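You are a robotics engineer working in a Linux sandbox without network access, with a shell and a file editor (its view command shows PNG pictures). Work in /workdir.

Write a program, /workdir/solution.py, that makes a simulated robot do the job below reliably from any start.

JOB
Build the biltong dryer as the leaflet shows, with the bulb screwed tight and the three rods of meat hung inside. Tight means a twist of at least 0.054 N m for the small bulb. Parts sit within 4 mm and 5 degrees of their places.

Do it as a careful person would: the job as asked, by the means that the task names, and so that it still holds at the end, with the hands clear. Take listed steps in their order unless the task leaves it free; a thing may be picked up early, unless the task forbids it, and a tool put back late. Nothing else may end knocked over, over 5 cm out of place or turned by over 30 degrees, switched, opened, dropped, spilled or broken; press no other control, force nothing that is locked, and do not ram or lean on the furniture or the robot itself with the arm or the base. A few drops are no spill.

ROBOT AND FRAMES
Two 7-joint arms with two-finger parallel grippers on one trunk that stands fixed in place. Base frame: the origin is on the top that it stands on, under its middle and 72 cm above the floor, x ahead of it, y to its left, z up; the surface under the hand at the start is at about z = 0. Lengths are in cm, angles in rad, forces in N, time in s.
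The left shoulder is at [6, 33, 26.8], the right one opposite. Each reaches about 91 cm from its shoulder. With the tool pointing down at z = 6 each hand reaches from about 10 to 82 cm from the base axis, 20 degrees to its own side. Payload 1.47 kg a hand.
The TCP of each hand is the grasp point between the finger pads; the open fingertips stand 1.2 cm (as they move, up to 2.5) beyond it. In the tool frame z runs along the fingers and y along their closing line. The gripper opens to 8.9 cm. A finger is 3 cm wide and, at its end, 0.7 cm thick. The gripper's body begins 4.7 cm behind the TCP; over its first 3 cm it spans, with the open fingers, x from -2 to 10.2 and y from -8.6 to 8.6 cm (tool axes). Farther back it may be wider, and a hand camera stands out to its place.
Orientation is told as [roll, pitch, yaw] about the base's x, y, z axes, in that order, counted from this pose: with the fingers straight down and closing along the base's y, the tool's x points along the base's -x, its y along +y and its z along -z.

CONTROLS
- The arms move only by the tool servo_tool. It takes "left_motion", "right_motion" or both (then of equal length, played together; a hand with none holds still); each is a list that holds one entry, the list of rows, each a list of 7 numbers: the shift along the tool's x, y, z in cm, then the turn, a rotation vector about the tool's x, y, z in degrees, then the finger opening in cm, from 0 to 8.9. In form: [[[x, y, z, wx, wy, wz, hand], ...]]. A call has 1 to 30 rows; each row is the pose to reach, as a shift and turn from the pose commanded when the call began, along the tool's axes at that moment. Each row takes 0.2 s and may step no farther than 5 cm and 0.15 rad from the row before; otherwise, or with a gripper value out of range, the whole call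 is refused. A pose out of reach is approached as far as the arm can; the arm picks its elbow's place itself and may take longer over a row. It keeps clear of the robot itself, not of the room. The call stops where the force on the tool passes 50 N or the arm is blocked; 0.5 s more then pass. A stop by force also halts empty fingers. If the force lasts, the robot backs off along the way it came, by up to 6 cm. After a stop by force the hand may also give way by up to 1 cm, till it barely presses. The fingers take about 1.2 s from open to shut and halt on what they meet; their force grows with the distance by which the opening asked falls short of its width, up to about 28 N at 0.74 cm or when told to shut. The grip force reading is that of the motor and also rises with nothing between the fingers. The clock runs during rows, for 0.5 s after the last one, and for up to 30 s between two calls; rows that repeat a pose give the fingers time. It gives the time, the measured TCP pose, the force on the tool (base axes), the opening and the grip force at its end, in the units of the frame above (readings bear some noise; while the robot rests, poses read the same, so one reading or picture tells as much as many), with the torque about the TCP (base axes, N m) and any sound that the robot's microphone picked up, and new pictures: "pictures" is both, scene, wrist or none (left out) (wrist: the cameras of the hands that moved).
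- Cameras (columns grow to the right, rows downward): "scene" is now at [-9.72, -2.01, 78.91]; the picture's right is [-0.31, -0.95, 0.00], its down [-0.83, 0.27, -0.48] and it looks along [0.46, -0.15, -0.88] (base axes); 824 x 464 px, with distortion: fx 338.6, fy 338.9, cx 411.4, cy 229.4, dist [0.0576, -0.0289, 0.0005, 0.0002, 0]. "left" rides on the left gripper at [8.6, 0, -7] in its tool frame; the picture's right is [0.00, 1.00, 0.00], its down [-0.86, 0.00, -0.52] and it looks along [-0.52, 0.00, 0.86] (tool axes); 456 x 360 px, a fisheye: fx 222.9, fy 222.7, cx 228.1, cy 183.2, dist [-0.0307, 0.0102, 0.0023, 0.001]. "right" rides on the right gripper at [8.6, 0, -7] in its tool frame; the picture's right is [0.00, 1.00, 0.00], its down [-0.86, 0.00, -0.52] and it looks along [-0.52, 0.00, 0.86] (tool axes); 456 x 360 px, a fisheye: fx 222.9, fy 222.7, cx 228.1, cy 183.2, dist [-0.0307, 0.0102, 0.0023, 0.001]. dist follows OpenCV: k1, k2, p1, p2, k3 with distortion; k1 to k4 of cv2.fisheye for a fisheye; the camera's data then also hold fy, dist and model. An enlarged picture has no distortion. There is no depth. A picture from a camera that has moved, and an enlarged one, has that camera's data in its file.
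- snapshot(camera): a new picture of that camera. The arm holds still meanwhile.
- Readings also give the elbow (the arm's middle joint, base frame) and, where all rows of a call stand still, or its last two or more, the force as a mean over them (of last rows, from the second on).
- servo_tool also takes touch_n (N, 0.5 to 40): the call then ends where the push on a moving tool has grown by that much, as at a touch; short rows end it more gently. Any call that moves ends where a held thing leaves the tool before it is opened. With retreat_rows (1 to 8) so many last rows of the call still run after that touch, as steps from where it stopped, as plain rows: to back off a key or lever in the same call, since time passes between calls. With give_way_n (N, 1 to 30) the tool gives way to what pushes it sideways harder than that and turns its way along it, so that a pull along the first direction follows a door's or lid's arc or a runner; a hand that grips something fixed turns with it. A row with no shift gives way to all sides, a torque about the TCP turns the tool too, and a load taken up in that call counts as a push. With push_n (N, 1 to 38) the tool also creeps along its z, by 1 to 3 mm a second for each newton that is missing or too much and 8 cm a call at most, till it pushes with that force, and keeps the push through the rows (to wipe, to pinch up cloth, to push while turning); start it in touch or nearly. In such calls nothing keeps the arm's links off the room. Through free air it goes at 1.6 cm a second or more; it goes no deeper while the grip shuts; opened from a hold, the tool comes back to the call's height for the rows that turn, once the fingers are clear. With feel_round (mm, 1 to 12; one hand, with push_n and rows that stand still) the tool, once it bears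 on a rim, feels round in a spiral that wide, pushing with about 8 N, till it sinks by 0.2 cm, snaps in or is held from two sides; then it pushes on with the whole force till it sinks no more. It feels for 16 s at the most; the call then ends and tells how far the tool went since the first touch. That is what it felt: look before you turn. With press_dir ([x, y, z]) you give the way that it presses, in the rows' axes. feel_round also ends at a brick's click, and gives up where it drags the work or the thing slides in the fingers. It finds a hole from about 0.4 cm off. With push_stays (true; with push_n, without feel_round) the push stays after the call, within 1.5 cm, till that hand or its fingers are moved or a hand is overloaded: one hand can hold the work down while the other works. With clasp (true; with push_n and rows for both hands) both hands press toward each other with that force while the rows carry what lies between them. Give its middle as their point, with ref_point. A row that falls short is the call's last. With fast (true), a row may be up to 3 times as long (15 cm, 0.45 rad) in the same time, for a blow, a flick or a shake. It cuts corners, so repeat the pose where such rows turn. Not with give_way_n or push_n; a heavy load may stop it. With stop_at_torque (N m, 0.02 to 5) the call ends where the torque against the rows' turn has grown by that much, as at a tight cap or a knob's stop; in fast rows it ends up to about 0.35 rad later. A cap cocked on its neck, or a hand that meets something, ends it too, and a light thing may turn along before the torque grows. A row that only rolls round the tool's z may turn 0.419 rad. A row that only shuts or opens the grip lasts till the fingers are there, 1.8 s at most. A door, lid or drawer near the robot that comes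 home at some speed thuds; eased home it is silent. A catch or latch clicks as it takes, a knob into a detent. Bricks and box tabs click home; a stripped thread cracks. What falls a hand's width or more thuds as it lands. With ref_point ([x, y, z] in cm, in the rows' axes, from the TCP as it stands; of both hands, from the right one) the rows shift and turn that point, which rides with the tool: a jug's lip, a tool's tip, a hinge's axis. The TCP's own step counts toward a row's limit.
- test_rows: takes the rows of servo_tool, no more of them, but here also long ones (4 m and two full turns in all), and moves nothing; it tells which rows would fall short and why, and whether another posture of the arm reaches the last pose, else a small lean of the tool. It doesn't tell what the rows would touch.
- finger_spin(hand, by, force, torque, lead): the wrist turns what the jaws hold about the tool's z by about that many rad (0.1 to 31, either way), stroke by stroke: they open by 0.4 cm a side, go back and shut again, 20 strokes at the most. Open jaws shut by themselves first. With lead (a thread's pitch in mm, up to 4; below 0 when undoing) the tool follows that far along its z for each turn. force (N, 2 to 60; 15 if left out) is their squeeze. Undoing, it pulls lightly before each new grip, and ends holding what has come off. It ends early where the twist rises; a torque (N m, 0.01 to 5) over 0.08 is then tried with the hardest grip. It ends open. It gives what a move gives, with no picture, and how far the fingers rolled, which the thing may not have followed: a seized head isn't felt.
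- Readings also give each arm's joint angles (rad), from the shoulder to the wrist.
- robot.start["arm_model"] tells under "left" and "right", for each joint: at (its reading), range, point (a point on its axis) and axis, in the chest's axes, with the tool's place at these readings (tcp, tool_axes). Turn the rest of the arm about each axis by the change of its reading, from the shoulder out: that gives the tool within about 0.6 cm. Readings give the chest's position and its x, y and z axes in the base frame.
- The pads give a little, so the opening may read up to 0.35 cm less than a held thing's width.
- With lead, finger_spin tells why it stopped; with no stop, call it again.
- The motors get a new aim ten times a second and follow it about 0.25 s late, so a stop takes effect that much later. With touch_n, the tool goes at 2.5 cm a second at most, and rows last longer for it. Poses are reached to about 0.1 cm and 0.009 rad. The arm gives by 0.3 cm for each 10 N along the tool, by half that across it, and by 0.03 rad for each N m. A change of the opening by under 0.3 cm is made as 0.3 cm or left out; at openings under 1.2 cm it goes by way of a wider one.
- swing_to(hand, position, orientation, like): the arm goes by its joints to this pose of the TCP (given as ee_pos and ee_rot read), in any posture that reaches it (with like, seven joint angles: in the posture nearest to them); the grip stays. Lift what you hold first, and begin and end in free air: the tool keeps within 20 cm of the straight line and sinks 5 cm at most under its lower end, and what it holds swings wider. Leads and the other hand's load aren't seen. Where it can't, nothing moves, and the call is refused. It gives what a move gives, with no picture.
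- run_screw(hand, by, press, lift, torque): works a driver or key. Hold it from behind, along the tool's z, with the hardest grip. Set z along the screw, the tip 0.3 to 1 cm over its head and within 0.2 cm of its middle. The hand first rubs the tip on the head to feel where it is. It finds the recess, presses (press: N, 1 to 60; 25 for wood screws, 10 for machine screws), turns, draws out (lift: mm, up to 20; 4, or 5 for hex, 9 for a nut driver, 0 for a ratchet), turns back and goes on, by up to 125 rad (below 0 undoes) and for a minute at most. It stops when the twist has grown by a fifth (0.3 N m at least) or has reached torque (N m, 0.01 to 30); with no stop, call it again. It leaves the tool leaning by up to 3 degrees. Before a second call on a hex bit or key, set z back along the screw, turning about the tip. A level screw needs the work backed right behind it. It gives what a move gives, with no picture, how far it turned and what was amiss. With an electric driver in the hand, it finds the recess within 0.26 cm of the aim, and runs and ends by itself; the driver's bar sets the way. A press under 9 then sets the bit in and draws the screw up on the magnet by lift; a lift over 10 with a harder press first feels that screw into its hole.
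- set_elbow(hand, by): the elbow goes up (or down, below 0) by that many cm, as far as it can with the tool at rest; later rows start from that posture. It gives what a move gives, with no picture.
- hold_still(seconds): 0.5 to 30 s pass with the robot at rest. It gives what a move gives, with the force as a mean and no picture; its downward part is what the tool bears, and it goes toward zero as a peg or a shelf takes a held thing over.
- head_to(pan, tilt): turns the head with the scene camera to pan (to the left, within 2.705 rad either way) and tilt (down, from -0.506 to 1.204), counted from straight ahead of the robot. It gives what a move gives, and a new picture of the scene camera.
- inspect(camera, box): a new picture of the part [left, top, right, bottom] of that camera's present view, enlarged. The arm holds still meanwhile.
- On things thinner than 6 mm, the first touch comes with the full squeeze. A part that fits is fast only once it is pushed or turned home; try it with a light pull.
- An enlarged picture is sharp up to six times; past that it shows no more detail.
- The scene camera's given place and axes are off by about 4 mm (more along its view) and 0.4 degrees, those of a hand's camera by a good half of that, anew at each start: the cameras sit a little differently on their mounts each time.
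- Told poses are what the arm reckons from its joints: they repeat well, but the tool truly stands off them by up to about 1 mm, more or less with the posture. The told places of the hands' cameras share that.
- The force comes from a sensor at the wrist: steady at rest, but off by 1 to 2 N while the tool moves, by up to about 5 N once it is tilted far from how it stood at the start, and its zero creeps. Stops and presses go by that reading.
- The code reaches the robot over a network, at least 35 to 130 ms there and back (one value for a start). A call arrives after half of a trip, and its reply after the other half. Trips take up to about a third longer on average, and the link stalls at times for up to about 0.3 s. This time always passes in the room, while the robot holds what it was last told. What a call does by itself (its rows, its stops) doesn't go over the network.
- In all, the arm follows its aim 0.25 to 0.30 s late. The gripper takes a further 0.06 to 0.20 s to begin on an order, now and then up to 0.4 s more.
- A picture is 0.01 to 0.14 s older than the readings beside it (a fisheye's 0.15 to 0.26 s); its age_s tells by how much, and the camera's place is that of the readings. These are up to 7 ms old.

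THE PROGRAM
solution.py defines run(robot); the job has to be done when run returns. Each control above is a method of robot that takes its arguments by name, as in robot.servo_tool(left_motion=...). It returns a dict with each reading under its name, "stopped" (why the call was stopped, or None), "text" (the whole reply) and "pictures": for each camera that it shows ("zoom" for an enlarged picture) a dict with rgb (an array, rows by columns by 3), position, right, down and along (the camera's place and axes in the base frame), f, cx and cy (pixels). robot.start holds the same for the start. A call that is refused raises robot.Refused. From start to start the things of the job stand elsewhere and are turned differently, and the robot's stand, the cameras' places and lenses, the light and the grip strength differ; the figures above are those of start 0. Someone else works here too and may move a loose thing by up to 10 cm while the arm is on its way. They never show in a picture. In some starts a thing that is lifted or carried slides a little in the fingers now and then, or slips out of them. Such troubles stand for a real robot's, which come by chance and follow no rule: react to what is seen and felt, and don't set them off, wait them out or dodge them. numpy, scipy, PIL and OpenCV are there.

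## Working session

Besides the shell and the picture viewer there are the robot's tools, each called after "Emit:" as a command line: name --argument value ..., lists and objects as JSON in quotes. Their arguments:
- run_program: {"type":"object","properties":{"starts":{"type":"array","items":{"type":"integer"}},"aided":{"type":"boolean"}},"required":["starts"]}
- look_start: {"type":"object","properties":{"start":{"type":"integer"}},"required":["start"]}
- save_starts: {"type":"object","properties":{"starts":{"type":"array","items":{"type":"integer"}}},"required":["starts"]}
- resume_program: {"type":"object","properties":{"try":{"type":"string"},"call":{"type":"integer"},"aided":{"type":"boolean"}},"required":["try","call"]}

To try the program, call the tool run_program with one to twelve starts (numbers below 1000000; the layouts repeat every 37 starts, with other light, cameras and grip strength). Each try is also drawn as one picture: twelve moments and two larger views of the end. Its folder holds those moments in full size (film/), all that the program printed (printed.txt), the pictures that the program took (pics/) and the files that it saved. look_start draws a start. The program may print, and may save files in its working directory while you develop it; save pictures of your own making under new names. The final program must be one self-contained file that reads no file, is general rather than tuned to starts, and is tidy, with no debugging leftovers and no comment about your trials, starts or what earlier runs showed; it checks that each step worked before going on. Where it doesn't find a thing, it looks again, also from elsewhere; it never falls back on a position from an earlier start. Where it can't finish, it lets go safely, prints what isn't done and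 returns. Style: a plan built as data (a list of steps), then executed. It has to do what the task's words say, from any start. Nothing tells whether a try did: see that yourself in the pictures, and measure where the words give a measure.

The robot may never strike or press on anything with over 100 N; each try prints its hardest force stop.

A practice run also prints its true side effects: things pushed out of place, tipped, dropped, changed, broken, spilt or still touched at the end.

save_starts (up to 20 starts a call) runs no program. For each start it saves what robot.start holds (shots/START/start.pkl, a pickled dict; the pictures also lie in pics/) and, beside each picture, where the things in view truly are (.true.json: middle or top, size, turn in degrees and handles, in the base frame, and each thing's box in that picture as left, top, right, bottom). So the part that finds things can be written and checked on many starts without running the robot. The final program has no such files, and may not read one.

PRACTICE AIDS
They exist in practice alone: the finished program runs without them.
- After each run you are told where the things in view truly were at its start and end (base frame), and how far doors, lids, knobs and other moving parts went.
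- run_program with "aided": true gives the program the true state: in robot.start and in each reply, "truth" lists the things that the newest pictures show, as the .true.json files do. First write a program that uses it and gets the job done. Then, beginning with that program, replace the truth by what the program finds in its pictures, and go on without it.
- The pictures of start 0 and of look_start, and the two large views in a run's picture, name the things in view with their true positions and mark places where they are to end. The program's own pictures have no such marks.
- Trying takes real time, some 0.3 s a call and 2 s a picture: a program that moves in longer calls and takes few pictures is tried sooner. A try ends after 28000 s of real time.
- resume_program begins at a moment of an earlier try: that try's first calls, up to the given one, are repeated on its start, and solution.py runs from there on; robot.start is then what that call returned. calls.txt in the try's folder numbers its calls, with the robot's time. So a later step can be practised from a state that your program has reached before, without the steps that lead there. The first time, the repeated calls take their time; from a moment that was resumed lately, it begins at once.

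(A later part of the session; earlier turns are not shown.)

```bash
cd /workdir && cat src/45_kinds.py src/50_bench.py
```

```text
# ---------------------------------------------------------------- kinds of things

FLAT = (1, 1, 0.05, 0.002, 0.002, 0.05)
LOOSE = (1, 1, 0.4, 0.12, 0.12, 0.1)
SEATED = (0.4, 0.4, 0.15, 0.02, 0.02, 0.02)
TIPPING_STEP = 0.15


@dataclass(eq=False)
class Kind:
    """turns is how often the shape repeats in a full turn (0: round); a holder has contents, with their poses in it;
    match is the least rating at which such a thing counts as found; tipping is how far it may be tipped about its
    x and y and still be taken; the two faces of a two-faced one look alike from afar."""
    name: str
    shape: Shape
    turns: int
    doubt: tuple
    floor: float = 0.0
    contents: tuple = ()
    match: float = 0.085
    tipping: tuple = (0.0, 0.0)
    two_faced: bool = False

    @property
    def top(self):
        return shift(z=self.shape.corners[:, 2].max())

    @property
    def middle(self):
        return shift(z=self.top[2, 3] / 2)

    @property
    def flip(self):
        """The change that stands such a thing on its head, or back on its feet."""
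        return self.top @ turn(y=PI)

    def likenesses(self, from_afar=False):
        """The turns that leave such a thing looking the same."""
        count = 2 if from_afar and self.two_faced else self.turns or 24
        return [turn(z=2 * PI * k / count) for k in range(count)]

    def lookalikes(self, pose, flipped):
        """Poses that are easily taken for this one: level, tipped more or less, and if asked the other way up."""
        (x, y), lies = (pose @ self.top)[:2, 3], pose[2, 2] < 0.7
        poses = [] if lies else [shift(x, y, z) @ turn(z=heading(pose)) for z in (0, MAT)]
        if lies and self.turns:
            poses += [pose @ hinge @ turn(y=angle) @ inverse(hinge)
                      for hinge in (np.eye(4), self.top) for angle in (-0.22, 0.22)]
        return poses + [pose @ self.flip] if flipped and (lies or not self.turns) else poses

    def attitudes(self):
        """How such a thing may lie tipped after a fall."""
        about_x, about_y = (round(most / TIPPING_STEP) for most in self.tipping)
        poses = []
        for i, j in itertools.product(range(-about_x, about_x + 1), range(-about_y * (self.turns == 1), about_y + 1)):
            if 0 < math.hypot(i, j) < max(about_x, about_y) + 0.5:
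                lean = turn(i * TIPPING_STEP, j * TIPPING_STEP)
                corners = apply(lean, self.shape.corners)
                poses.append(shift(*-corners[:, :2].mean(axis=0), -corners[:, 2].min()) @ lean)
        return poses


BASE = Kind('base', base_shape(), 2, FLAT)
BULB = Kind('bulb', bulb_shape(), 0, SEATED)
GUARD = Kind('guard', guard_shape(), 0, LOOSE, MAT / 2, tipping=(0, PI))
DISH = Kind('dish', dish_shape(), 2, LOOSE, MAT / 2, tipping=(1.65, 1.2))
BOARD = Kind('end board', board_shape(), 1, SEATED, tipping=(0.3, 1.65), two_faced=True)
PANE = Kind('pane', pane_shape(), 2, SEATED, tipping=(0.3, 1.65))
ROD = Kind('rod', rod_shape(), 2, (0.4, 0.4, 0.15, 0.02, 0, 0.02))
LID = Kind('lid', lid_shape(), 2, (1, 1, 0.4, 0.04, 0.04, 0.1), MAT, tipping=(0.9, 0.9))
FAN = Kind('fan', fan_shape(), 0, LOOSE, MAT / 2, tipping=(0, PI))
LEAFLET = Kind('leaflet', leaflet_shape(), 1, FLAT)
RACK = Kind('rack', rack_shape(), 1, FLAT, match=0.07, contents=(
    (BULB, shift(-4.4, -4.0, 0.8)), (PANE, shift(1.0, 0, MAT)), (PANE, shift(5.2, 0, MAT)),
    (BOARD, shift(9.6, 0, MAT)), (BOARD, shift(14.2, 0, MAT))))
STAND = Kind('rod stand', stand_shape(), 1, FLAT, match=0.07, contents=tuple(
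    (ROD, shift(x, 0, 3.6)) for x in (5.0, 9.2, 13.4)))


class Thing(Body):
    """Its riders stand in or on it and go where it goes. Its guesses are where searches for it have ended so far;
    its home is where it was first picked up."""

    def __init__(self, kind, pose=np.eye(4), holder=None):
        super().__init__(kind.shape, pose)
        self.kind, self.holder, self.home, self.tried_grips, self.guesses = kind, holder, None, [], []
        self.built = self.lost = self.handled = False
        self.riders = [Thing(member, pose @ seat, self) for member, seat in kind.contents]

    def doubt(self, spread):
        super().doubt(spread)
        if spread is not FIXED and not self.kind.turns:
            self.spread[5] = 0

    @property
    def corners(self):
        return apply(self.pose, self.shape.corners)

    @property
    def group(self):
        return [self] + self.riders

    def whole(self):
        """A stand-in that has the shape of this thing with its riders."""
        stand_in = copy.copy(self)
        stand_in.shape = Shape()
        for member in self.group:
            stand_in.shape.include(member.shape, inverse(self.pose) @ member.pose)
        stand_in.doubt(self.kind.doubt)
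        return stand_in

    def suppose(self, pose):
        """Puts a stand-in at the pose, to be fitted from there."""
        self.pose = pose
        self.doubt(LOOSE if tipped(pose) else self.kind.doubt)

    def odds(self, pose):
        """How likely it is there: less so tipped, far from where it fell, or where it has been sought in vain."""
        letdowns = sum(distance(pose, guess) < 2.5 and alignment(pose, guess) > 0.85 for guess in self.guesses)
        rolled = level_distance(pose, self.pose) if self.handled and not self.guesses else 0.0
        return 0.5 ** (tipped(pose) + letdowns) / (1 + (rolled / 20) ** 2)

    def move_to(self, pose):
        motion = pose @ inverse(self.pose)
        for member in self.group:
            member.pose = motion @ member.pose

    def settle(self, pose):
        """Moves it to the pose, or to one that looks the same from afar and turns it less."""
        self.move_to(least_turned(pose @ self.kind.likenesses(from_afar=True), self.pose))

    def ride(self, holder):
        if self.holder:
            self.holder.riders.remove(self)
        if holder:
            holder.riders.append(self)
        self.holder = holder


# ---------------------------------------------------------------- the bench: what stands where

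TABLE = ((-2, 72), (-78, 78))
TABLE_TOP, WALL = block(200, 200, -10, 0), block(200, 10, 0, 100, y=-10)
PARKED, OVER_ALL, OVER_PARTS = 36.0, 31.0, 22.0
WALL_BEHIND_STAND, WALL_BESIDE_BASE = 17.5, 53.0
# Ways round: how far to go straight at first, and how far to swing out.
DETOURS = ((0, 0), (0, -7), (0, -14), (10, 0), (0, 8))
COMPASS = np.array([0, 2, -2, 1, -1, 3, -3, 4]) * PI / 4
SLACK = (0.04, 0.04, 0.04, 0.001, 0.001, 0.001)
WANTED = (RACK, STAND, LEAFLET, LID, FAN, DISH, DISH, GUARD)
# Views for the left hand, mirrored for the right: offset from the base's middle, bearing, elevation, distance.
FIRST_VIEWS = (((0, 0, 2), -1.3, 1.1, 32), ((0, 27, 0), -PI / 2, 1.15, 41), ((20, 36, 0), 0, 1.2, 41),
               ((-2, 38, 0), PI / 2, 1.3, 41), ((0, 0, 2), 1.3, 1.0, 32))
MORE_VIEWS = (((-10, 25, 0), 0, 1.05, 43), ((30, 40, 0), -PI / 2, 1.3, 41), ((5, 55, 0), -0.8, 1.2, 41),
              ((-12, 55, 0), 0, 1.05, 43), ((10, 25, 0), 0.8, 1.3, 41))


class GiveUp(Exception):
    """The job cannot go on."""


class Mishap(Exception):
    """This attempt at a step has failed."""


class OutOfReach(Mishap):
    """As the part lies, no hand can take it to where it is wanted."""


def robot_mounts():
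    shape = Shape()
    for y in (33, -33):
        shape.lathe((6.5, 0), (6.5, 1.2), frame=shift(6, y))
        shape.lathe((4.8, 1.2), (4.8, 32), frame=shift(6, y))
    shape.lathe((5.2, 0), (5.2, 4.6))
    shape.solids += [block(10, 3, 4.5, 9.2, x=-2.3), Solid(rectangle(2.2, 1.8, 9) + rectangle(2.2, 1.8, 72, x=-13))]
    return Body(shape, np.eye(4))


def as_told(picture):
    """The same picture, with nothing about its camera left to adjust."""
    return Picture(picture.data, Estimate(picture.mount.pose), None, picture.screens)


class Bench:
    def __init__(self, robot):
        self.robot = robot
        self.hands = [Hand(robot, 'left'), Hand(robot, 'right')]
        self.scene = Camera(robot, 'scene', (0.5, 0.5, 1.0, 0.008, 0.008, 0.008))
        self.mounts = robot_mounts()
        self.wall = TABLE[1][0]
        self.base = Thing(BASE)
        self.things = []
        self.safe_height = OVER_ALL

    def all(self, kind):
        return [thing for thing in self.things if thing.kind is kind]

    def other(self, hand):
        return self.hands[1 - self.hands.index(hand)]

    def scenery(self, *without):
        return [self.mounts] + [thing for thing in self.things if thing not in without]

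    def obstacles(self, hand, *without):
        placed = [entry for body in self.scenery(*without) for entry in body.placed()]
        return as_obstacles(placed + self.other(hand).arm() + [(np.eye(4), TABLE_TOP), (shift(y=self.wall), WALL)])

    def take(self, camera, points=None):
        return camera.take(points, [entry for hand in self.hands for entry in hand.arm()])

    def routes(self, hand, start, goal, points, obstacles):
        """Ways to the goal on which the points, riding with the tool, pass everything: low and roomy ones first."""
        for margin in (1.5, 0.5):
            detours = list(DETOURS if distance(start, goal) > 15 else DETOURS[:1])
            for height in max(self.safe_height, min(start[2, 3], goal[2, 3])) + np.arange(0, 40, 2.0):
                for detour in list(detours):
                    rise, across, fall = hand.way(start, goal, height, *detour)
                    tested = [across[-1], *across[bool(detour[0]):]]
                    if clearance(points, tested, obstacles, margin + 0.1, margin) > margin:
                        detours.remove(detour)
                        yield [start] + rise + across + fall

    def ways(self, hand, goal, points, obstacles):
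        """The routes from here that the arm can make."""
        return filter(hand.reaches, self.routes(hand, hand.aim, goal, points, obstacles))

    def travel(self, hand, goal, points, obstacles):
        """Follows the first way to the goal; where the arm gets stuck after all, goes back and follows the next."""
        for way in self.ways(hand, goal, points, obstacles):
            if hand.cruise(way, self.wall):
                return True
            say(hand, '   travel stop')  #DBG
            if not ((hand.fell_short or hand.blocked) and hand.retrace(way)):
                break
        print('   travel not possible', hand.side, where(goal @ inverse(DOWN)))  #DBG
        return False

    def visit(self, hand, goal):
        """Takes the empty hand to a pose. Returns whether it got there."""
        return self.travel(hand, goal, gripper_skin(hand.opening), self.obstacles(hand))

    def view(self, hand, offset, bearing, elevation, reach):
        target = self.base.pose[:3, 3] + np.multiply(offset, (1, hand.outward, 1))
        return self.visit(hand, hand.viewpoint(target, bearing * hand.outward, elevation, reach))

    def park(self, hand):
        """Puts the hand aside, high up, where its camera sees the base between the fingers, and unwinds the arm."""
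        x, y = self.base.pose[:2, 3] + (0, 35 * hand.outward)
        aheads = [hand.shoulder[0] + math.sqrt(max(radius ** 2 - (y - hand.shoulder[1]) ** 2, 18 ** 2))
                  for radius in (28, 32, 37)]
        goals = [tool_pose((ahead, y, PARKED), math.atan2(-35 * hand.outward, x - ahead), -0.35) for ahead in aheads]
        there = any(separation(hand.pose, goal, 15) < 3 for goal in goals)
        if not (there or any(self.visit(hand, goal) for goal in goals)):
            hand.line(shift(z=max(0.0, PARKED - hand.aim[2, 3])) @ hand.aim)
            if hand.pose[2, 3] < OVER_ALL or not hand.swing(goals[0]):
                raise GiveUp(f'the {hand.side} hand cannot get out of the way')
        if hand.wound and hand.swing(hand.aim):
            hand.raise_elbow()
        if hand.opening != OPEN:
            hand.grip(OPEN)

    def matches(self, thing, pictures, area=TABLE, attitudes=()):
        """Where the thing matches the pictures, clear of all others, upright or in one of the attitudes; best first."""
        kind, stand_in, scenery = thing.kind, thing.whole(), self.scenery(*thing.group)
        others = as_obstacles([entry for body in scenery for entry in body.placed()])
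        upper = kind.shape.skin[kind.shape.skin[:, 2] > 0.6 * kind.shape.skin[:, 2].max()]
        footprint = np.vstack([upper * (1, 1, share) + (0, 0, 0.8) for share in (0.4, 1.0)])
        spots = search(stand_in.shape, pictures, scenery, area, kind.floor, kind.turns, attitudes)
        spots.sort(key=lambda spot: -spot[0])
        twins = [other.pose @ kind.top for other in self.all(kind) if other is not thing]
        spots = [(score, pose) for score, pose in spots if all(distance(pose @ kind.top, twin) > 3 for twin in twins)]
        matches, lengthwise = [], (0, 0.15 * kind.shape.corners[:, 1].max(), 0, 0, 0, 0)
        # A tipped thing leans on others, and is so easily imagined that it has to fit better.
        for is_tipped, count, overlap, least in ((False, 3, 0.05, 0.0), (True, 24, 1.0, 0.42)):
            possible = ((score, pose) for score, pose in spots if tipped(pose) == is_tipped and score > kind.match
                        and clearance(footprint, [pose], others, 0.0) > -overlap)
            for score, pose in itertools.islice(possible, count):
                stand_in.suppose(pose)
                adjust([stand_in], pictures, scenery, WIDE)
                share = locate(stand_in, pictures, lengthwise, scenery, 1, 0)
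                print('   cand', kind.name, '%.2f %.2f' % (score, share), where(stand_in.pose))  #DBG
                buried = is_tipped and (stand_in.corners[:, 2].min() < -0.7
                                        or clearance(kind.middle[None, :3, 3], [stand_in.pose], others) < 0)
                if score * share > kind.match and share > least and not buried:
                    matches.append((thing.odds(stand_in.pose) * score * share ** 2, stand_in.pose))
        return [pose for _, pose in sorted(matches, key=lambda match: -match[0])]

    def seek(self, thing, pictures, area=TABLE):
        """Puts a thing where it matches the pictures best. Returns whether it matches anywhere."""
        poses = self.matches(thing, pictures, area)
        if poses:
            thing.settle(poses[0])
            self.things += [member for member in thing.group if member not in self.things]
        return bool(poses)

    def landings(self, thing):
        """How a thing may have come to rest after a fall: upright on something near, or tipped, on the table or on
        something low."""
        tops, grounds = {2}, {0}
        for pose, solid in (entry for other in self.things if other not in thing.group for entry in other.placed()):
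            corners = apply(pose, solid.corners)
            (*low, _), (*high, top) = corners.min(axis=0), corners.max(axis=0)
            aside = np.abs(np.clip(thing.pose[:2, 3], low, high) - thing.pose[:2, 3]).max()
            if aside < 8 and 2 < top < OVER_PARTS:
                tops.add(round(top - thing.kind.floor))
            if aside < 1 and 2 < top < 4 and solid.radius > 8:
                grounds.add(round(top - thing.kind.floor))
        return ([shift(z=top) for top in sorted(tops)]
                + [shift(z=ground) @ attitude for ground in grounds for attitude in thing.kind.attitudes()])

    def clearings(self, thing):
        """Poses on the bare table by the base, turned this way and that, in which the thing would lie as it does."""
        others = as_obstacles([entry for body in self.scenery(thing) for entry in body.placed()])
        lying = shift(*-(thing.pose @ thing.kind.middle)[:2, 3], -thing.corners[:, 2].min()) @ thing.pose
        spots = [shift(*self.base.pose[:2, 3] + offset) for offset in itertools.product((-16, -8, 0), range(0, 41, 5))]
        rooms = [(clearance(thing.shape.skin, [spot @ lying], others, 7.0), spot) for spot in spots]
        rooms.sort(key=lambda entry: 0.02 * distance(entry[1], thing.pose) - entry[0])
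        return [spot @ turn(z=yaw) @ lying for room, spot in rooms[:5] if room > 2 for yaw in COMPASS]

    def find_base(self):
        for pan, tilt_down in ((None, None), (0.0, 1.1), (-0.5, 1.0), (0.5, 1.0)):
            if pan is not None:
                self.scene.point(pan, tilt_down)
            if self.seek(self.base, [as_told(self.take(self.scene))], ((10, 60), (-45, 45))):
                return
        raise GiveUp('the base is nowhere to be seen')

    def calibrate(self, pictures):
        """Finds how the cameras sit on their mounts, from their views of the base."""
        base = self.base
        base.doubt(FLAT)
        for span in (2.4, 2.4, 0.8):
            for picture in pictures:
                seen, view = Body(base.shape, base.pose, (1, 1, 1, 0.008, 0.008, 0.02)), as_told(picture)
                locate(seen, [view], (span, span, span, 0, 0, 0), tries=4)
                picture.slack = Estimate(np.eye(4), SLACK)
                picture.slack.pose = inverse(view.pose) @ base.pose @ inverse(seen.pose) @ view.pose
            adjust([base], pictures)
            print('calib', where(base.pose), [('%.2f' % support(base, [p])[0], np.abs(difference(np.eye(4), p.slack.pose)[:3]).max().round(2).item()) for p in pictures])  #DBG
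        for estimate in (base, self.scene.mount, *(hand.camera.mount for hand in self.hands)):
            estimate.doubt(FIXED)

    def tour(self, views):
        """Lets each hand look round its side. Returns the close pictures of the base and the wide ones."""
        close, wide = [], []
        self.park(self.hands[1])
        for hand in self.hands:
            for offset, bearing, elevation, reach in views:
                if self.view(hand, offset, bearing, elevation, reach):
                    if reach < 35:
                        close.append(self.take(hand.camera, self.base.corners))
                    else:
                        wide.append(self.take(hand.camera))
            self.park(hand)
            close.append(self.take(hand.camera, self.base.corners))
        return close + [self.take(self.scene, self.base.corners)], wide + [self.take(self.scene)]

    def fence(self):
        """Allows for a wall on the right, just beyond the things that stand there."""
        stands = self.all(STAND)
        wall = stands[0].pose[1, 3] - WALL_BEHIND_STAND if stands else self.base.pose[1, 3] - WALL_BESIDE_BASE
        self.wall = min(wall, *(thing.corners[:, 1].min() - 0.3 for thing in self.things))

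    def survey(self):
        self.find_base()
        self.fence()
        close, wide = self.tour(FIRST_VIEWS)
        self.calibrate(close)
        missing = [thing for thing in map(Thing, WANTED) if not self.seek(thing, wide)]
        self.fence()
        if missing:
            wide += self.tour(MORE_VIEWS)[1]
            for thing in missing:
                self.seek(thing, wide)
            self.fence()
        self.safe_height = 0.0 if all(map(self.all, (RACK, STAND, LEAFLET))) else OVER_ALL
```

```bash
cd /workdir && cat src/60_build.py
```

```text
# ---------------------------------------------------------------- building

HOVER = 8.0
TOUCH = 4.0
# Shares of a thing's edges that a fit has to find, and by how much it has to beat the expected one.
PLAIN, SURE, LIKELY, DOUBT = 0.62, 0.45, 0.3, 0.06
SLIDES = ((0, 0), (2, 0), (0.6, 0.3), (0.6, -0.3), (0.6, 0.6), (0.6, -0.6))
FOOT_ROOM = 9.5
STIRRING_AREA = 4.0
HELD = (0.5, 0.04, 0.5, 0.01, 0.1, 0.01)
STEADY = (0.05, 0.05, 0.02, 0.001, 0.001, 0.003)
ATTEMPTS = 14
PLACES, ENOUGH = 4, 0.62
NUDGES = ((0, 0), (0, 0), (0, 0.15), (0, -0.15), (0.1, 0), (-0.1, 0), (0.12, 0.15), (-0.12, -0.15),
          (0.12, -0.15), (-0.12, 0.15), (0, 0.3), (0, -0.3), (0.22, 0), (-0.22, 0))


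@dataclass
class Move:
    """grip is the tool's pose in the thing's axes; likeness is how the thing is to be turned in its place."""
    step: Step
    thing: Thing
    hand: Hand
    hold: Hold
    grip: np.ndarray
    likeness: np.ndarray = None
    origin: np.ndarray = None

    @property
    def taking(self):
        return self.thing.pose @ self.grip

    @property
    def hover(self):
        return self.taking @ shift(z=-HOVER)

    @property
    def entry(self):
        return self.step.entry + HOVER * self.hold.swivels

    def bulk(self):
        """Points of the hand and its load, in the tool's axes."""
        swings = np.linspace(-PI / 2, PI / 2, 7) if self.hold.swivels else [0.0]
        loads = [apply(turn(y=swing) @ inverse(self.grip), self.thing.shape.skin) for swing in swings]
        return np.vstack([gripper_skin(self.hold.width), *loads])


class Builder(Bench):
    def __init__(self, robot):
        super().__init__(robot)
        self.carried = None

    def goal(self, step):
        """The part's place, as the thing that takes it really stands."""
        return self.all(step.host)[0].pose @ step.place

    def nearest_first(self, thing):
        return sorted(self.hands, key=lambda hand: hand.outward * (self.base.pose[1, 3] - thing.pose[1, 3]))

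    def options(self, step, thing, hand):
        """The hand's ways to take the thing and to put it in, the easiest and roomiest first."""
        hold = step.hold or hold_for(thing)
        goal, obstacles, known = shift(z=step.short) @ self.goal(step), self.obstacles(hand, thing), {}

        def cost(pose, opening):
            key = (opening, *pose.round(2).ravel())
            if key not in known:
                known[key] = hand.strain(pose)
                over = [moved for back in (1, 3, 5, HOVER) for moved in (pose @ shift(z=-back), shift(z=back) @ pose)]
                over += [shift(z=up) @ start for start in over[-2:] for up in np.arange(3, OVER_PARTS - start[2, 3], 3)]
                for poses, weight in (([pose], 0.7), (over, 1.5)):
                    if known[key] < math.inf:
                        gap = clearance(gripper_skin(opening), poses, obstacles, 1.5)
                        known[key] += weight * (1.5 - gap) ** 2 if gap > -0.1 else math.inf
            return known[key]

        rated = []
        for own_cost, grip in hold.grips:
            taking = thing.pose @ grip
            own_cost += sum(separation(grip, tried, 4) < 2 for tried in thing.tried_grips)
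            if cost(taking, hold.opening) < math.inf:
                own_cost += 8 * (0.5 - clearance(gripper_skin(hold.width), [taking], obstacles, 0.5))
                ends = [(goal @ likeness @ grip, likeness) for likeness in thing.kind.likenesses()]
                costs = [(cost(end, hold.release) + 0.05 * abs(hand.polar(end)[3] - hand.polar(taking)[3]), likeness)
                         for end, likeness in ends]
                placing_cost, likeness = min(costs, key=lambda entry: entry[0])
                rating = own_cost + cost(taking, hold.opening) + placing_cost
                rated.append((rating, Move(step, thing, hand, hold, grip, likeness)))
        return [move for rating, move in sorted(rated, key=lambda entry: entry[0]) if rating < math.inf]

    def above(self, move, height):
        """The tool's pose that holds the part so high over its place."""
        return shift(z=height) @ self.goal(move.step) @ move.likeness @ move.grip

    def height(self, move):
        return (move.hand.pose @ inverse(move.grip))[2, 3] - self.goal(move.step)[2, 3]

    def choose(self, step, thing, most=30):
        """A move that an arm can make from beginning to end, if there is one among so many of its options."""
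        for hand in [self.other(self.carried.hand)] if self.carried else self.nearest_first(thing):
            if not self.carried:
                self.park(self.other(hand))
            if hand.wound:
                self.park(hand)
            for move in self.options(step, thing, hand)[:most]:
                coming = next(self.ways(hand, move.hover, gripper_skin(move.hold.opening), self.obstacles(hand)), None)
                goings = self.routes(hand, move.taking, self.above(move, move.entry + 1.2), move.bulk(),
                                     self.obstacles(hand, thing))
                if (coming and hand.reaches([*coming, move.taking])
                        and any(hand.reaches([*coming, *going, self.above(move, 0)]) for going in goings)):
                    return move
                print('   option refused', hand.side, bool(coming), where(move.taking @ inverse(DOWN)))  #DBG
        return None

    def examine(self, thing, pictures, span, starts=()):
        """Fits the thing and its riders to close pictures, also from other starts. Returns the fit's support."""
        fits = []
        for start in (thing.pose, *starts):
            seen = thing.whole()
            seen.suppose(start)
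            fits.append((locate(seen, pictures, (span, span, 0, 0, 0, 0), self.scenery(*thing.group)), seen.pose))
        share, pose = max(fits, key=lambda fit: fit[0])
        print('   examine', thing.kind.name, ' '.join('%.2f' % f[0] for f in fits), where(thing.pose), '->', where(pose), pictures[-1].number)  #DBG
        if share > LIKELY:
            thing.move_to(pose)
        return share

    def close_up(self, camera, *things, margin=1.0):
        return self.take(camera, np.vstack([thing.corners + side * margin for thing in things for side in (-1, 1)]))

    def circle_over(self, hand, spot, count):
        """Takes the hand to so many viewpoints round the spot, one for each item drawn."""
        self.park(self.other(hand))
        views = (hand.viewpoint(spot, bearing, 1.2, 41) for bearing in COMPASS)
        return itertools.islice((v for v in views if hand.strain(v) < math.inf and self.visit(hand, v)), count)

    def verify(self, thing, poses):
        """Looks closely at the first few places among the poses. Returns the support and the pose at each."""
        kind, before, fits = thing.kind, thing.pose, []
        while poses and len(fits) < PLACES and all(share < ENOUGH for share, _ in fits):
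            near = [distance(pose @ kind.middle, poses[0] @ kind.middle) < 4 for pose in poses]
            here = list(itertools.compress(poses, near))
            poses = [pose for pose, is_near in zip(poses, near) if not is_near]
            thing.move_to(here[0])
            hand = self.nearest_first(thing)[0]
            pictures = [self.close_up(hand.camera, thing, margin=2.5)
                        for _ in self.circle_over(hand, (thing.pose @ kind.middle)[:3, 3] * (1, 1, 0), 2)]
            pictures.append(self.close_up(self.scene, thing, margin=2.5))
            starts = here[1:3] + [other for pose in here[:2] for other in kind.lookalikes(pose, thing.handled)]
            fits.append((self.examine(thing, pictures, 1.0, starts), thing.pose))
            thing.move_to(before)
        return fits

    def find_again(self, thing):
        """Looks for a thing that is not where it was: round about, and all over if that fails or keeps misleading.
        A thing that has been in the fingers may have fallen over, and a round one may have rolled far."""
        (x, y), hand = thing.pose[:2, 3], self.nearest_first(thing)[0]
        pictures = [self.take(hand.camera), self.take(self.scene)]
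        safe_height, self.safe_height = self.safe_height, max(self.safe_height, OVER_PARTS)
        pictures += [self.take(hand.camera) for _ in self.circle_over(hand, (x, y, 0), 3)]
        self.park(hand)
        pictures.append(self.take(self.scene))
        around, landings = ((x - 18, x + 18), (y - 18, y + 18)), self.landings(thing) if thing.handled else ()
        fits = self.verify(thing, self.matches(thing, pictures, around, landings))
        if len(thing.guesses) % 3 == 2 or all(share < SURE for share, _ in fits):
            pictures = self.tour(FIRST_VIEWS + MORE_VIEWS)[1] + pictures
            fits += self.verify(thing, self.matches(thing, pictures, TABLE, () if thing.kind.turns else landings))
        share, pose = max(fits, key=lambda fit: fit[0] * thing.odds(fit[1]) ** 0.2, default=(0, None))
        if share < LIKELY:
            raise GiveUp(f'the {thing.kind.name} is nowhere to be seen')
        thing.settle(pose)
        thing.guesses.append(thing.pose)
        self.safe_height = safe_height

    def close_in(self, move, sure):
        """Goes down to the thing, looking on the way. Returns whether it lay as expected and nothing was met."""
        hand, thing, expected = move.hand, move.thing, move.thing.pose
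        own, scene = self.close_up(hand.camera, thing), self.close_up(self.scene, thing.holder or thing)
        scene.slack = Estimate(np.eye(4), SLACK)
        if thing.holder:
            share = min(self.examine(thing.holder, [self.take(hand.camera), scene], 1.0),
                        self.examine(thing, [own], 0.3))
        else:
            starts = thing.kind.lookalikes(expected, thing.handled and not (thing.kind.turns or self.carried))
            share = self.examine(thing, [scene, own], 1.0, starts)
        if share < sure or alignment(expected, thing.pose) < 0:
            return False
        if not hand.line(move.taking @ shift(z=-4.5), 0.5, touch_n=TOUCH):
            return False
        near = self.close_up(hand.camera, thing)
        self.examine(thing, [own, near], 0.3)
        print('   near %.2f' % support(thing, [near], self.scenery(thing))[0])  #DBG
        if support(thing, [near], self.scenery(thing))[0] < LIKELY:
            return False
        near_enough = 0.8 if tipped(thing.pose) else 0.35
        return hand.line(move.taking, 0.5, touch_n=TOUCH) or distance(hand.pose, move.taking) < near_enough

    def pick_up(self, step, thing):
        sure = LIKELY if thing.lost else SURE
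        move, thing.lost = self.choose(step, thing), True
        if not move:
            raise OutOfReach(f'neither hand can take the {thing.kind.name} to its place')
        hand, hold = move.hand, move.hold
        thing.tried_grips.append(move.grip)
        print('  take', hand.side, where(move.taking @ inverse(DOWN)), 'put', where(self.above(move, 0) @ inverse(DOWN)))  #DBG
        hand.opening = hold.opening
        if not self.visit(hand, move.hover):
            # That speaks against the grip rather than against where the thing was found.
            thing.tried_grips, thing.guesses = thing.tried_grips + 2 * [move.grip], thing.guesses[:-1]
            raise Mishap('the hand was stopped on its way')
        expected = thing.pose
        if self.close_in(move, sure):
            hand.grip(0.0)
            thing.handled = True
            say(hand, '   gripped')  #DBG
            seen = self.examine(copy.copy(thing), [self.close_up(hand.camera, thing)], 0.5) > LIKELY
            if seen and -0.25 < hand.width - hold.width < 0.35:
                move.origin, thing.lost, thing.guesses, self.carried = thing.pose, False, [], move
                thing.home = thing.pose if thing.home is None else thing.home
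                self.draw_clear(move)
                return move
            hand.grip(hold.opening)
        elif self.met_bottom(move):
            thing.pose = thing.pose @ thing.kind.flip
        say(hand, '   failed')  #DBG
        hand.line(hand.aim @ shift(z=-5))
        thing.lost = alignment(expected, thing.pose) > 0
        trouble = 'was not where it had been' if thing.lost else 'lies the other way up'
        raise Mishap(f'the {thing.kind.name} {trouble}')

    def draw_clear(self, move):
        """Draws a thing that lies at the foot of the arm away from there, where it would catch when lifted."""
        outwards = min(apply(move.thing.pose, move.thing.shape.skin)[:, :2] - move.hand.shoulder, key=np.linalg.norm)
        lacking = FOOT_ROOM - np.linalg.norm(outwards)
        if lacking > 0:
            self.carry(move, shift(*lacking * unit(outwards), 0.8) @ move.hand.aim, 0.5, touch_n=TOUCH)
            say(move.hand, '   drawn %.1f' % lacking)  #DBG

    def met_bottom(self, move):
        """Whether a finger that was to go into a fallen dish has been stopped at the height of its rim."""
        return (move.hold is HOLDS[DISH] and move.thing.handled and not self.carried
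                and bool(move.hand.reply['stopped']) and 1.1 < distance(move.hand.pose, move.taking) < 2.7)

    def turn_over(self, step, thing):
        """One hand takes the thing as it lies and holds it out sideways; the other takes it from there."""
        side = self.hands.index(self.nearest_first(thing)[0])
        held_out = shift(*HANDOVER) @ turn(z=side * PI) @ hold_for(thing).offer
        offer = self.pick_up(Step('hold it out', thing.kind, inverse(self.base.pose) @ held_out, 0, 0), thing)
        if not self.carry_to(offer, self.above(offer, 0)):
            raise Mishap('the way to the other hand was blocked')
        move = self.pick_up(step, thing)
        move.origin = thing.home
        offer.hand.grip(offer.hold.release)
        offer.hand.line(offer.hand.aim @ shift(z=-HOVER), 1.0)
        self.park(offer.hand)
        return move

    def ways_aside(self, step, thing):
        """Steps that would set the thing down in the open, turned so that it can be taken to its place from there."""
        lying = thing.pose
        holds = SIDE_HOLDS[thing.kind] if abs(lying[2, 2]) < 0.5 else [hold_for(thing)]
        for pose in self.clearings(thing):
            thing.pose = pose
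            takeable = hold_for(thing).offer is not None or self.choose(step, thing, 1)
            thing.pose = lying
            for hold in holds if takeable else ():
                yield Step('set it aside', thing.kind, inverse(self.base.pose) @ pose, 1.0, 0.0, hold=hold)

    def move_aside(self, step, thing):
        asides = itertools.islice(self.ways_aside(step, thing), 6)
        aside = next((aside for aside in asides if self.choose(aside, thing, 4)), None)
        print('   aside', aside and where(self.goal(aside)))  #DBG
        if aside:
            move = self.pick_up(aside, thing)
            if not self.carry_to(move, self.above(move, move.entry + 1.2)):
                raise Mishap('the way to the open table was blocked')
            self.bring(move, -0.5, step=0.25)
            self.let_go(move)
            thing.lost = True

    def fetch(self, step, thing):
        """Gets the part into a hand, held so that it can be put in. A small one that is out of reach is moved."""
        try:
            return self.pick_up(step, thing) if hold_for(thing).offer is None else self.turn_over(step, thing)
        except OutOfReach:
            if thing.kind in SIDE_HOLDS and not self.carried:
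                self.move_aside(step, thing)
            raise

    def track(self, move):
        """Notes where the load has got to, and that it is still in the fingers."""
        hand, thing = move.hand, move.thing
        thing.pose = hand.pose @ inverse(move.grip)
        if hand.width < max(0.4 * move.hold.width, move.hold.width - 0.5):
            print('SLIP', thing.kind.name, where(thing.pose), hand.reply['time_s'])  #DBG
            thing.lost, self.carried = level_distance(thing.pose, move.origin) > 4, None
            thing.pose = upright(shift(z=-thing.pose[2, 3]) @ thing.pose) if thing.lost else move.origin
            thing.ride(None)
            raise Mishap(f'the {thing.kind.name} slipped from the fingers')

    def carry(self, move, goal, step, **options):
        """Moves the hand with its load straight to the goal, or as far as it gets."""
        move.hand.line(goal, step, **options)
        if move.hand.reply['stopped']: say(move.hand, '   stop')  #DBG
        self.track(move)

    def carry_to(self, move, goal):
        """Takes the load round whatever is in the way. Returns whether it got there."""
        arrived = self.travel(move.hand, goal, move.bulk(), self.obstacles(move.hand, move.thing))
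        self.track(move)
        return arrived

    def bring(self, move, height, nudge=(0, 0), step=1.0):
        self.carry(move, shift(*self.base.pose[:2, :2] @ nudge) @ self.above(move, height), step, touch_n=TOUCH)

    def watch(self, *things):
        """Close pictures of the things from all three cameras."""
        pictures = [self.close_up(camera, *things) for camera in (*(hand.camera for hand in self.hands), self.scene)]
        for picture in pictures:
            picture.slack = Estimate(np.eye(4), SLACK)
        return pictures

    def follow_base(self, pictures):
        """Fits the dryer, as far as it is built, to the pictures. Returns whether it is still about where it was."""
        rest = self.scenery(*self.base.group)
        for spans in ((0.6, 0.6, 0, 0, 0, 0), (2.5, 2.5, 0, 0, 0, 0.2)):
            dryer = self.base.whole()
            share = locate(dryer, pictures, spans, rest, 2, 4)
            print('   base %.2f' % share, where(dryer.pose))  #DBG
            if share > SURE + 0.1:
                break
        if share > SURE:
            self.base.move_to(dryer.pose)
        return share > SURE

    def fit_load(self, move, pictures):
        """Fits the part in the fingers; unless it is round or plainly sits as it did, also as if it had slid or swung.
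        Returns the support and the fitted body, whose pose is that of a tool that would hold it as before."""
        shape, fits = Shape(), []
        shape.include(move.thing.shape, inverse(move.grip))
        for slide, swing in SLIDES if move.thing.kind.turns else SLIDES[:1]:
            held = Body(shape, move.hand.pose @ shift(z=slide) @ turn(y=swing), HELD)
            share = locate(held, pictures, (1.0, 0, 1.6, 0, 0.2, 0), self.scenery(move.thing))
            print('    load', slide, swing, '%.2f' % share, difference(move.hand.pose, held.pose))  #DBG
            fits.append((share - DOUBT * bool(fits), held))
            if fits[0][0] > PLAIN:
                break
        return max(fits, key=lambda fit: fit[0])

    def sight(self, move):
        """Measures where the dryer stands and how the part sits in the fingers."""
        hand, thing = move.hand, move.thing
        pictures = self.watch(thing, *self.base.group)
        if not self.follow_base(pictures):
            self.base.lost = True
            raise Mishap('the base was not where it had been')
        share, held = self.fit_load(move, pictures)
        if share < LIKELY:
            raise Mishap(f'the {thing.kind.name} sits wrongly in the fingers')
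        dryer = self.base.whole()
        dryer.doubt(STEADY)
        adjust([held, dryer], pictures, self.scenery(thing, *self.base.group))
        self.base.move_to(dryer.pose)
        print('   sight', where(self.base.pose), 'held %.2f' % share, difference(hand.pose, held.pose), ['%.2f' % support(held, [p], self.scenery(thing))[0] for p in pictures], pictures[0].number)  #DBG
        thing.pose = held.pose @ inverse(move.grip)
        move.grip = inverse(thing.pose) @ hand.pose
        if not thing.kind.turns:
            move.likeness = turn(z=heading(thing.pose) - heading(self.goal(move.step)))

    def check_host(self, move):
        """Makes sure that the part which is to take the load has not been knocked from its place."""
        host = self.all(move.step.host)[0]
        host.ride(None)
        host.built = self.sits(step_for(host.kind), host, LIKELY)
        if not host.built:
            move.origin = move.thing.home
            raise Mishap(f'the {host.kind.name} no longer sits in its place')
        host.ride(self.base)

    def put_in(self, move):
        step, hand = move.step, move.hand
        if not self.carry_to(move, self.above(move, move.entry + 1.2)):
            raise Mishap('the way to the dryer was blocked')
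        move.thing.ride(None)
        if step.host is not BASE:
            self.check_host(move)
        self.sight(move)
        if move.entry > step.mouth + 2:
            self.bring(move, move.entry + 0.5)
            self.bring(move, step.mouth + 1.2)
            self.sight(move)
        for nudge in NUDGES:
            self.bring(move, step.mouth + 0.5, nudge)
            self.bring(move, -0.3, nudge, 0.25)
            print('   lowered to %.2f' % self.height(move), nudge)  #DBG
            if self.height(move) < step.play:
                return
            self.carry(move, shift(z=max(1.0, step.mouth + 1.0 - self.height(move))) @ hand.aim, 1.0)
            self.sight(move)
        raise Mishap(f'the {move.thing.kind.name} does not go in')

    def screw(self, move):
        """Turns the bulb about a turn at a time, setting the hand back on its axis in between."""
        hand, hold, spot = move.hand, move.hold, apply(self.goal(move.step), (0, 0, 2.7))
        hand.grip(hold.release)
        self.carried = None
        hand.line(pinch(spot, hold.width, heading(hand.aim @ inverse(DOWN))))
        hand.follow(hand.sweep(hand.aim, pinch(spot, hold.width, hand.polar(hand.aim)[0] + PI)))
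        for _ in range(12):
            hand.raise_elbow()
            hand.grip(hold.release)
            hand.line(pinch(spot, hold.width, heading(hand.aim @ inverse(DOWN))))
            hand.read(self.robot.finger_spin(hand=hand.side, by=6.0, torque=move.step.twist, lead=2.8))
            hand.aim = hand.pose
            print('   spin', hand.reply['stopped'], hand.reply['fingers rolled'], where(hand.pose @ inverse(DOWN)), hand.joints, hand.reply['time_s'])  #DBG
            if 'torque asked for' in (hand.reply['stopped'] or '') and hand.reply['fingers rolled'] < 0.3:
                return
        self.let_go(move)
        raise GiveUp('the bulb does not get tight')

    def let_go(self, move):
        hand = move.hand
        hand.grip(move.hold.release)
        self.carried = None
        hand.line(hand.aim @ shift(z=-4), 1.0)
        hand.line(shift(z=5) @ hand.aim)

    def put_back(self):
        """Sets what a hand still holds down where it came from, or failing that on what lies under it."""
        move = self.carried
        height = max(HOVER, move.entry + 1.2)
        if not self.carry_to(move, shift(z=height) @ move.origin @ move.grip):
            height = move.thing.corners[:, 2].min()
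        self.carry(move, shift(z=-height) @ move.hand.aim, 0.5, touch_n=TOUCH)
        self.let_go(move)

    def sits(self, step, thing, sure):
        """Looks whether the part sits in its place."""
        pictures = self.watch(thing)
        self.follow_base(pictures)
        goal = least_turned(self.goal(step) @ thing.kind.likenesses(), thing.pose)
        placed = Body(thing.shape, goal, SEATED)
        as_planned = locate(placed, pictures, (0.3, 0.3, 0, 0, 0, 0), self.scenery(thing), hops=0)
        last, thing.pose = thing.pose, goal
        stuck = [shift(z=step.mouth * part) @ goal for part in (0.5, 1.0) if thing.lost]
        share = self.examine(thing, pictures, 0.5, [last, *stuck])
        print('   planned %.2f' % as_planned, difference(goal, placed.pose))  #DBG
        if as_planned > share - (2 * DOUBT if step.snug else DOUBT):
            thing.pose = placed.pose
        thing.lost = max(share, as_planned) < sure
        error = difference(goal, thing.pose)
        print('   placed', error)  #DBG
        if thing.lost:
            thing.pose = last
        elif np.linalg.norm(error[:3]) < 0.38 and error[2] < 0.26 and np.linalg.norm(error[3:5]) < 0.04:
            thing.pose = goal if step.snug else thing.pose
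            return True
        return False

    def swings(self, things):
        """Whether pictures of the things that are taken one after another differ."""
        layers = []
        for pause in (2.0, 0.1, 0.2, 0.1, 0.15):
            time.sleep(pause)
            picture = self.close_up(self.scene, *things)
            layers.append(cv2.GaussianBlur(picture.rgb, (0, 0), 1.5) / picture.rgb.mean())
        pixel = distance(picture.pose, things[0].pose) / picture.data['f']
        print('   stirs %.2f' % (np.count_nonzero(np.ptp(layers, axis=0).max(axis=2) > 0.17) * pixel ** 2), picture.number)  #DBG
        return np.count_nonzero(np.ptp(layers, axis=0).max(axis=2) > 0.17) * pixel ** 2 > STIRRING_AREA

    def steady(self, thing):
        """Stops a hanging thing's swing by resting the fingertips on its top."""
        hand = min(self.hands, key=lambda hand: distance(hand.pose, thing.pose))
        rest = min((pinch(apply(thing.pose, thing.kind.top[:3, 3]), 0.0, heading(thing.pose) + yaw) for yaw in ACROSS),
                   key=lambda pose: hand.strain(pose) + separation(hand.aim, pose, 1))
        hand.opening = 0.0
        if not self.visit(hand, shift(z=4) @ rest):
            raise Mishap('the hand was stopped on its way')
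        hand.line(shift(z=0.5) @ rest, 0.5, touch_n=TOUCH)
        hand.line(shift(z=-0.5) @ rest, 0.25, touch_n=TOUCH)
        say(hand, '   steadied %.2f' % (hand.pose[2, 3] - rest[2, 3]))  #DBG
        hand.line(shift(z=0.4) @ hand.aim, 0.1)
        hand.line(shift(z=HOVER) @ rest)

    def calm(self, latest):
        """Steadies the thing and those that hang beside it in turn, for as long as any is seen to swing."""
        hung = [latest] + [thing for thing in self.all(latest.kind) if thing.built][::-1]
        for thing in 4 * hung:
            if not self.swings(hung):
                return
            self.steady(thing)
        print(f'A {latest.kind.name} may still swing.')

    def second_look(self, step, thing, sure):
        for hand in self.hands:
            self.park(hand)
        return self.sits(step, thing, sure)

    def attempt(self, step, thing):
        """Clears up after the last attempt, if any, and puts the part in unless a second look shows that it is in."""
        if self.carried:
            self.put_back()
        if self.base.lost:
            self.find_again(self.base)
            self.base.lost = False
        if step.host is not BASE and not self.all(step.host)[0].built:
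            self.perform(step_for(step.host))
        if thing.lost and level_distance(thing.pose, self.goal(step)) < 2 and self.second_look(step, thing, PLAIN):
            return
        if thing.lost:
            self.find_again(thing.holder or thing)
        if distance(thing.pose, self.goal(step)) < 2 and self.second_look(step, thing, SURE):
            return
        move = self.fetch(step, thing)
        self.put_in(move)
        if step.twist:
            self.screw(move)
        self.let_go(move)
        if not self.sits(step, thing, LIKELY):
            raise (GiveUp if step.twist else Mishap)(f'the {thing.kind.name} does not sit in its place')

    def perform(self, step):
        thing = next((thing for thing in self.all(step.kind) if not thing.built), None)
        if not thing:
            raise GiveUp(f'the {step.kind.name} is nowhere to be seen')
        patience = ATTEMPTS
        while patience > 0:
            try:
                self.attempt(step, thing)
                if step.dangles:
                    self.calm(thing)
            except Mishap as mishap:
                print(f'{step.name}: {mishap}')
                patience -= 3 if isinstance(mishap, OutOfReach) else 1
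            else:
                thing.built = True
                thing.ride(self.base)
                return
        raise GiveUp(f'too many attempts to {step.name} have failed')

    def stand_back(self):
        """Empties the hands and takes them out of the way."""
        actions = [self.put_back] if self.carried else []
        for action in actions + [functools.partial(self.park, hand) for hand in self.hands]:
            try:
                action()
            except (GiveUp, Mishap, self.robot.Refused) as trouble:
                print(trouble)
```

```bash
cd /workdir && cat src/55_plan.py src/90_run.py; cat dev/fake.py; cat dev/z.sh dev/y.sh dev/lost.sh; cat dev/ed.py
```

```text
# ---------------------------------------------------------------- the plan

ALONG, ACROSS = (0, PI), (PI / 2, -PI / 2)
ALL_ROUND = np.arange(24) * PI / 12
LEANS = (0.0, 0.26, -0.26, 0.52, -0.52)


@dataclass
class Hold:
    """The opening before, the width held, the opening after; grips are (cost, the tool's pose in the part's axes).
    It serves for a part that is tipped by tilt or more. If the part cannot be put in that way, offer is how the left
    hand turns it for the right one to take over; the right hand offers it the other way round. In a hold that swivels,
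    the part may turn about the closing line under its own weight."""
    opening: float
    width: float
    release: float
    grips: list
    tilt: float = 0.0
    offer: np.ndarray = None
    swivels: bool = False


def pinch(spot, width, yaw, lean=0.0):
    """The tool's pose whose fingers, shut to that width, reach down to the spot."""
    return tool_pose(np.add(spot, (0, 0, finger_reach(width) * math.cos(lean) + 1.55 * abs(math.sin(lean)))), yaw, lean)


def pinches(spot, width, yaws, leans=(0.0,), cost=0.0):
    return [(cost + 2 * abs(lean), pinch(spot, width, yaw, lean)) for yaw in yaws for lean in leans]


def steep_pinches(spot, width, yaws):
    """Grips for a thing that lies on its side."""
    return [(cost, grip @ shift(z=-1.1)) for cost, grip in pinches(spot, width, yaws, (0.8, -0.8, 1.05, -1.05), 3.0)]


def wall_pinches(side):
    """Grips on the dish's long wall and short wall on that side."""
    return (pinches((0, side * 2.7, 1.0), 0.3, ALONG, LEANS)
            + pinches((side * 4.4, 0, 1.0), 0.3, ACROSS, LEANS, cost=0.3)
            + steep_pinches((side * 4.4, 0, 0.4), 0.3, ACROSS))


def from_below(kind, opening, width, release, depth, yaws):
    """The hold for a thing that lies upside down."""
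    grips = [(cost, kind.flip @ grip) for cost, grip in pinches((0, 0, depth), width, yaws, LEANS)]
    return Hold(opening, width, release, grips, 1.9, turn(x=PI / 2))


def from_the_side(height, yaws, grips):
    """The grips, laid on their side at that height and turned by each yaw about the thing's axis."""
    return [(cost, shift(z=height) @ turn(z=yaw) @ turn(x=PI / 2) @ grip) for yaw in yaws for cost, grip in grips]


def from_either_face(width, tips):
    """Grips for a thing that lies flat, from poses of the fingertips on its face that looks along x."""
    return [(0.0, turn(z=face) @ tip @ turn(z=roll) @ shift(z=-finger_reach(width)))
            for tip in tips for face in ALONG for roll in ALONG]


HOLDS = {
    BULB: Hold(4.5, 2.56, 4.5, pinches((0, 0, 2.2), 2.56, ALL_ROUND, (0.0, 0.17, -0.17))
               + pinches((0, 0, 3.0), 2.56, ALL_ROUND, cost=1.5)),
    GUARD: Hold(7.2, 5.05, 6.5, pinches((0, 0, 3.6), 5.05, ALL_ROUND, LEANS)
                + steep_pinches((0, 0, 2.2), 5.05, ALL_ROUND)),
    DISH: Hold(2.6, 0.3, 1.6, wall_pinches(-1) + wall_pinches(1)),
    BOARD: Hold(3.0, 1.2, 2.6, pinches((0, 0, 11.9), 1.2, ACROSS) + pinches((0, 0, 13.0), 1.2, ACROSS, cost=3.0)),
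    PANE: Hold(2.8, 0.8, 2.2, pinches((0, 0, 10.6), 0.8, ACROSS) + pinches((0, 0, 11.9), 0.8, ACROSS, cost=3.0)),
    ROD: Hold(2.0, 0.8, 1.25, [(abs(roll), shift(z=ROD_AXIS) @ turn(y=roll) @ pinch((0, 0, -1.25), 0.8, yaw))
                              for roll in (0, 0.25, -0.25, 0.42, -0.42) for yaw in ACROSS]),
    LID: Hold(7.4, 5.5, 7.0, pinches((0, 0, 1.78), 5.5, ALL_ROUND, LEANS)),
    FAN: Hold(7.5, 5.55, 7.0, pinches((0, 0, 0.95), 5.55, ALL_ROUND, LEANS)
              + steep_pinches((0, 0, 0.5), 5.55, ALL_ROUND)),
}
IN_NOTCHES = [tool_pose((0.7, 0, 13.45), 0, 0.8), tool_pose((0.85, 0, 13.35), 0, 0.65)]
ACROSS_STRIP = [shift(0.05, y, 12.66) @ turn(y=PI / 2) @ tool_pose((0, 0, 0), PI / 2) for y in (-4.5, 4.5)]
RESCUES = {
    GUARD: from_below(GUARD, 7.2, 5.05, 6.5, 4.4, ALL_ROUND),
    DISH: from_below(DISH, 7.6, 5.55, 7.0, 0.8, ALONG),
    FAN: from_below(FAN, 6.5, 4.3, 5.8, 1.85, ALL_ROUND),
    BOARD: Hold(5.72, 5.48, 5.8, from_either_face(5.48, IN_NOTCHES), 1.1, swivels=True),
    PANE: Hold(2.8, 1.48, 2.6, from_either_face(1.48, ACROSS_STRIP), 1.1, turn(z=PI / 2)),
}
HANDOVER = (36.0, 0.0, 32.0)
# These only serve to move a thing that lies on its side.
SIDE_HOLDS = {
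    GUARD: [Hold(7.2, 5.05, 6.5, from_the_side(3.3, ALL_ROUND, pinches((0, 0, -1.3), 5.05, ACROSS, LEANS))),
            Hold(8.5, 6.55, 8.0, from_the_side(3.3, ALL_ROUND, pinches((0, 0, -0.5), 6.55, ALONG)))],
    DISH: [Hold(4.6, 2.6, 4.2, from_the_side(1.3, ALONG, pinches((0, 0, 0.6), 2.6, ALONG, LEANS)))],
    FAN: [Hold(5.0, 3.0, 4.6, from_the_side(1.5, ALL_ROUND, pinches((0, 0, -0.5), 3.0, ALONG)))],
}


def hold_for(thing):
    rescue = RESCUES.get(thing.kind)
    return rescue if rescue and thing.pose[2, 2] < math.cos(rescue.tilt) else HOLDS[thing.kind]


@dataclass
class Step:
    """place is the part's pose on its host. Counted from there, the part comes among others at the height entry, meets
    what takes it at the height mouth, and is in below the height play. A snug part has less room there than can be
    seen; one that dangles may be left swinging; short is where the fingers must stop; twist is in N m. A hold is
    given only where it is not the usual one."""
    name: str
    kind: Kind
    place: np.ndarray
    entry: float
    mouth: float
    play: float = 0.5
    host: Kind = BASE
    snug: bool = False
    dangles: bool = False
    short: float = 0.0
    twist: float = 0.0
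    hold: Hold = None


PLAN = [
    Step('screw in the bulb', BULB, shift(z=3.1), 1.3, 1.3, 1.05, twist=0.08),
    Step('set the guard over the bulb', GUARD, shift(z=DECK), 5.8, 0.6, 0.25),
    Step('set the left dish in its pocket', DISH, shift(0, POCKET_Y, 1.0), 1.4, 1.4, 1.05, short=0.45),
    Step('set the right dish in its pocket', DISH, shift(0, -POCKET_Y, 1.0), 1.4, 1.4, 1.05, short=0.45),
    Step('stand the right board in its slot', BOARD, shift(0, -SLOT_Y, 1.05) @ turn(z=-PI / 2), 3.0, 1.4, snug=True),
    Step('stand the left board in its slot', BOARD, shift(0, SLOT_Y, 1.05) @ turn(z=PI / 2), 3.0, 1.4, snug=True),
    Step('slide the far pane down its grooves', PANE, shift(GROOVE, 0, DECK), 13.4, 13.4, snug=True),
    Step('slide the near pane down its grooves', PANE, shift(-GROOVE, 0, DECK), 13.4, 13.4, snug=True),
    Step('hang the far rod in its notches', ROD, shift(NOTCH, 0, 5.2), 10.6, 1.4, dangles=True),
    Step('hang the near rod in its notches', ROD, shift(-NOTCH, 0, 5.2), 10.6, 1.4, dangles=True),
    Step('hang the middle rod in its notches', ROD, shift(0, 0, 5.2), 10.6, 1.4, dangles=True),
    Step('put on the lid', LID, shift(z=15.1), 0.8, 0.8, 0.33),
    Step('set the fan in the collar', FAN, shift(z=1.85), 1.35, 1.35, 0.7, host=LID),
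]


def step_for(kind):
    return next(step for step in PLAN if step.kind is kind)


def run(robot):
    builder, steps = Builder(robot), list(PLAN)
    try:
        builder.survey()
        while steps:
            builder.perform(steps[0])
            steps.pop(0)
        print('The dryer is built.')
    except Exception as reason:
        print(f'Stopped: {reason}. Not done: {"; ".join(step.name for step in steps)}.')
    builder.stand_back()
exec(open('/workdir/dev/st.py').read())
def say(*a): pass
class Fake:
    Refused=RuntimeError
    def test_rows(s,**k): return {'text':'every row is in reach'}
def builder(run,k):
    st=pickle.load(open(f'/workdir/runs/{run}/state_{k:02d}.pkl','rb')); r=Fake(); r.start=st['start']; b=Builder(r)
    b.things=state(run,k); b.base=b.all(BASE)[0]; b.wall=st['wall'] if 'wall' in st else st['room'][1][:, 1].max()
    for c, m in zip((b.scene, b.hands[0].camera, b.hands[1].camera), st['mounts']): c.mount.pose = m; c.mount.doubt(FIXED)
    for h,(aim,op,rep) in zip(b.hands,st['hands']): h.aim,h.opening=aim,op; h.read(rep)
    b.safe_height=0.0
    def park(h):
        x,y=b.base.pose[:2,3]+(0,35*h.outward); ahead=6+math.sqrt(max(28**2-(y-h.shoulder[1])**2,18**2))
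        h.aim=h.pose=tool_pose((ahead,y,36),math.atan2(-35*h.outward,x-ahead),-0.35); h.elbow=np.array([0,40*h.outward,55.])
    b.park=park
    return b
#!/bin/bash
# step build: z.sh FIRST LAST [run folder to resume from]
cd /workdir; python3 -c "import sys;print(open('dev/body.py').read()%($1,$2,'$3'))" | dev/y.sh
if [ -n "$3" ]; then python3 -c "import pickle;print('resume at call',pickle.load(open('runs/$3/state_%02d.pkl'%$1,'rb'))['calls'])"; fi
#!/bin/bash
# experiment build: y.sh < body
cd /workdir; cat src/*.py dev/spy.py - > solution.py; python3 -m py_compile solution.py
#!/bin/bash
# lost.sh RUN FIRST LAST x y yaw : resume right after a slip
cd /workdir; (python3 -c "s=open('dev/body.py').read()%($2,$3,'$1');print(s[:s.index('def run(robot)')]);print('LOST=($4,$5,$6)')"; cat dev/body_lost.py) | dev/y.sh
def sub(f,a,b):
    s=open('/workdir/src/'+f).read(); assert s.count(a)==1,(f,a,s.count(a)); open('/workdir/src/'+f,'w').write(s.replace(a,b))
def span(f,a,b,new):
    s=open('/workdir/src/'+f).read(); assert s.count(a)==1,(f,a,s.count(a)); i=s.index(a); j=s.index(b,i) if b else len(s); open('/workdir/src/'+f,'w').write(s[:i]+new+s[j:])
```

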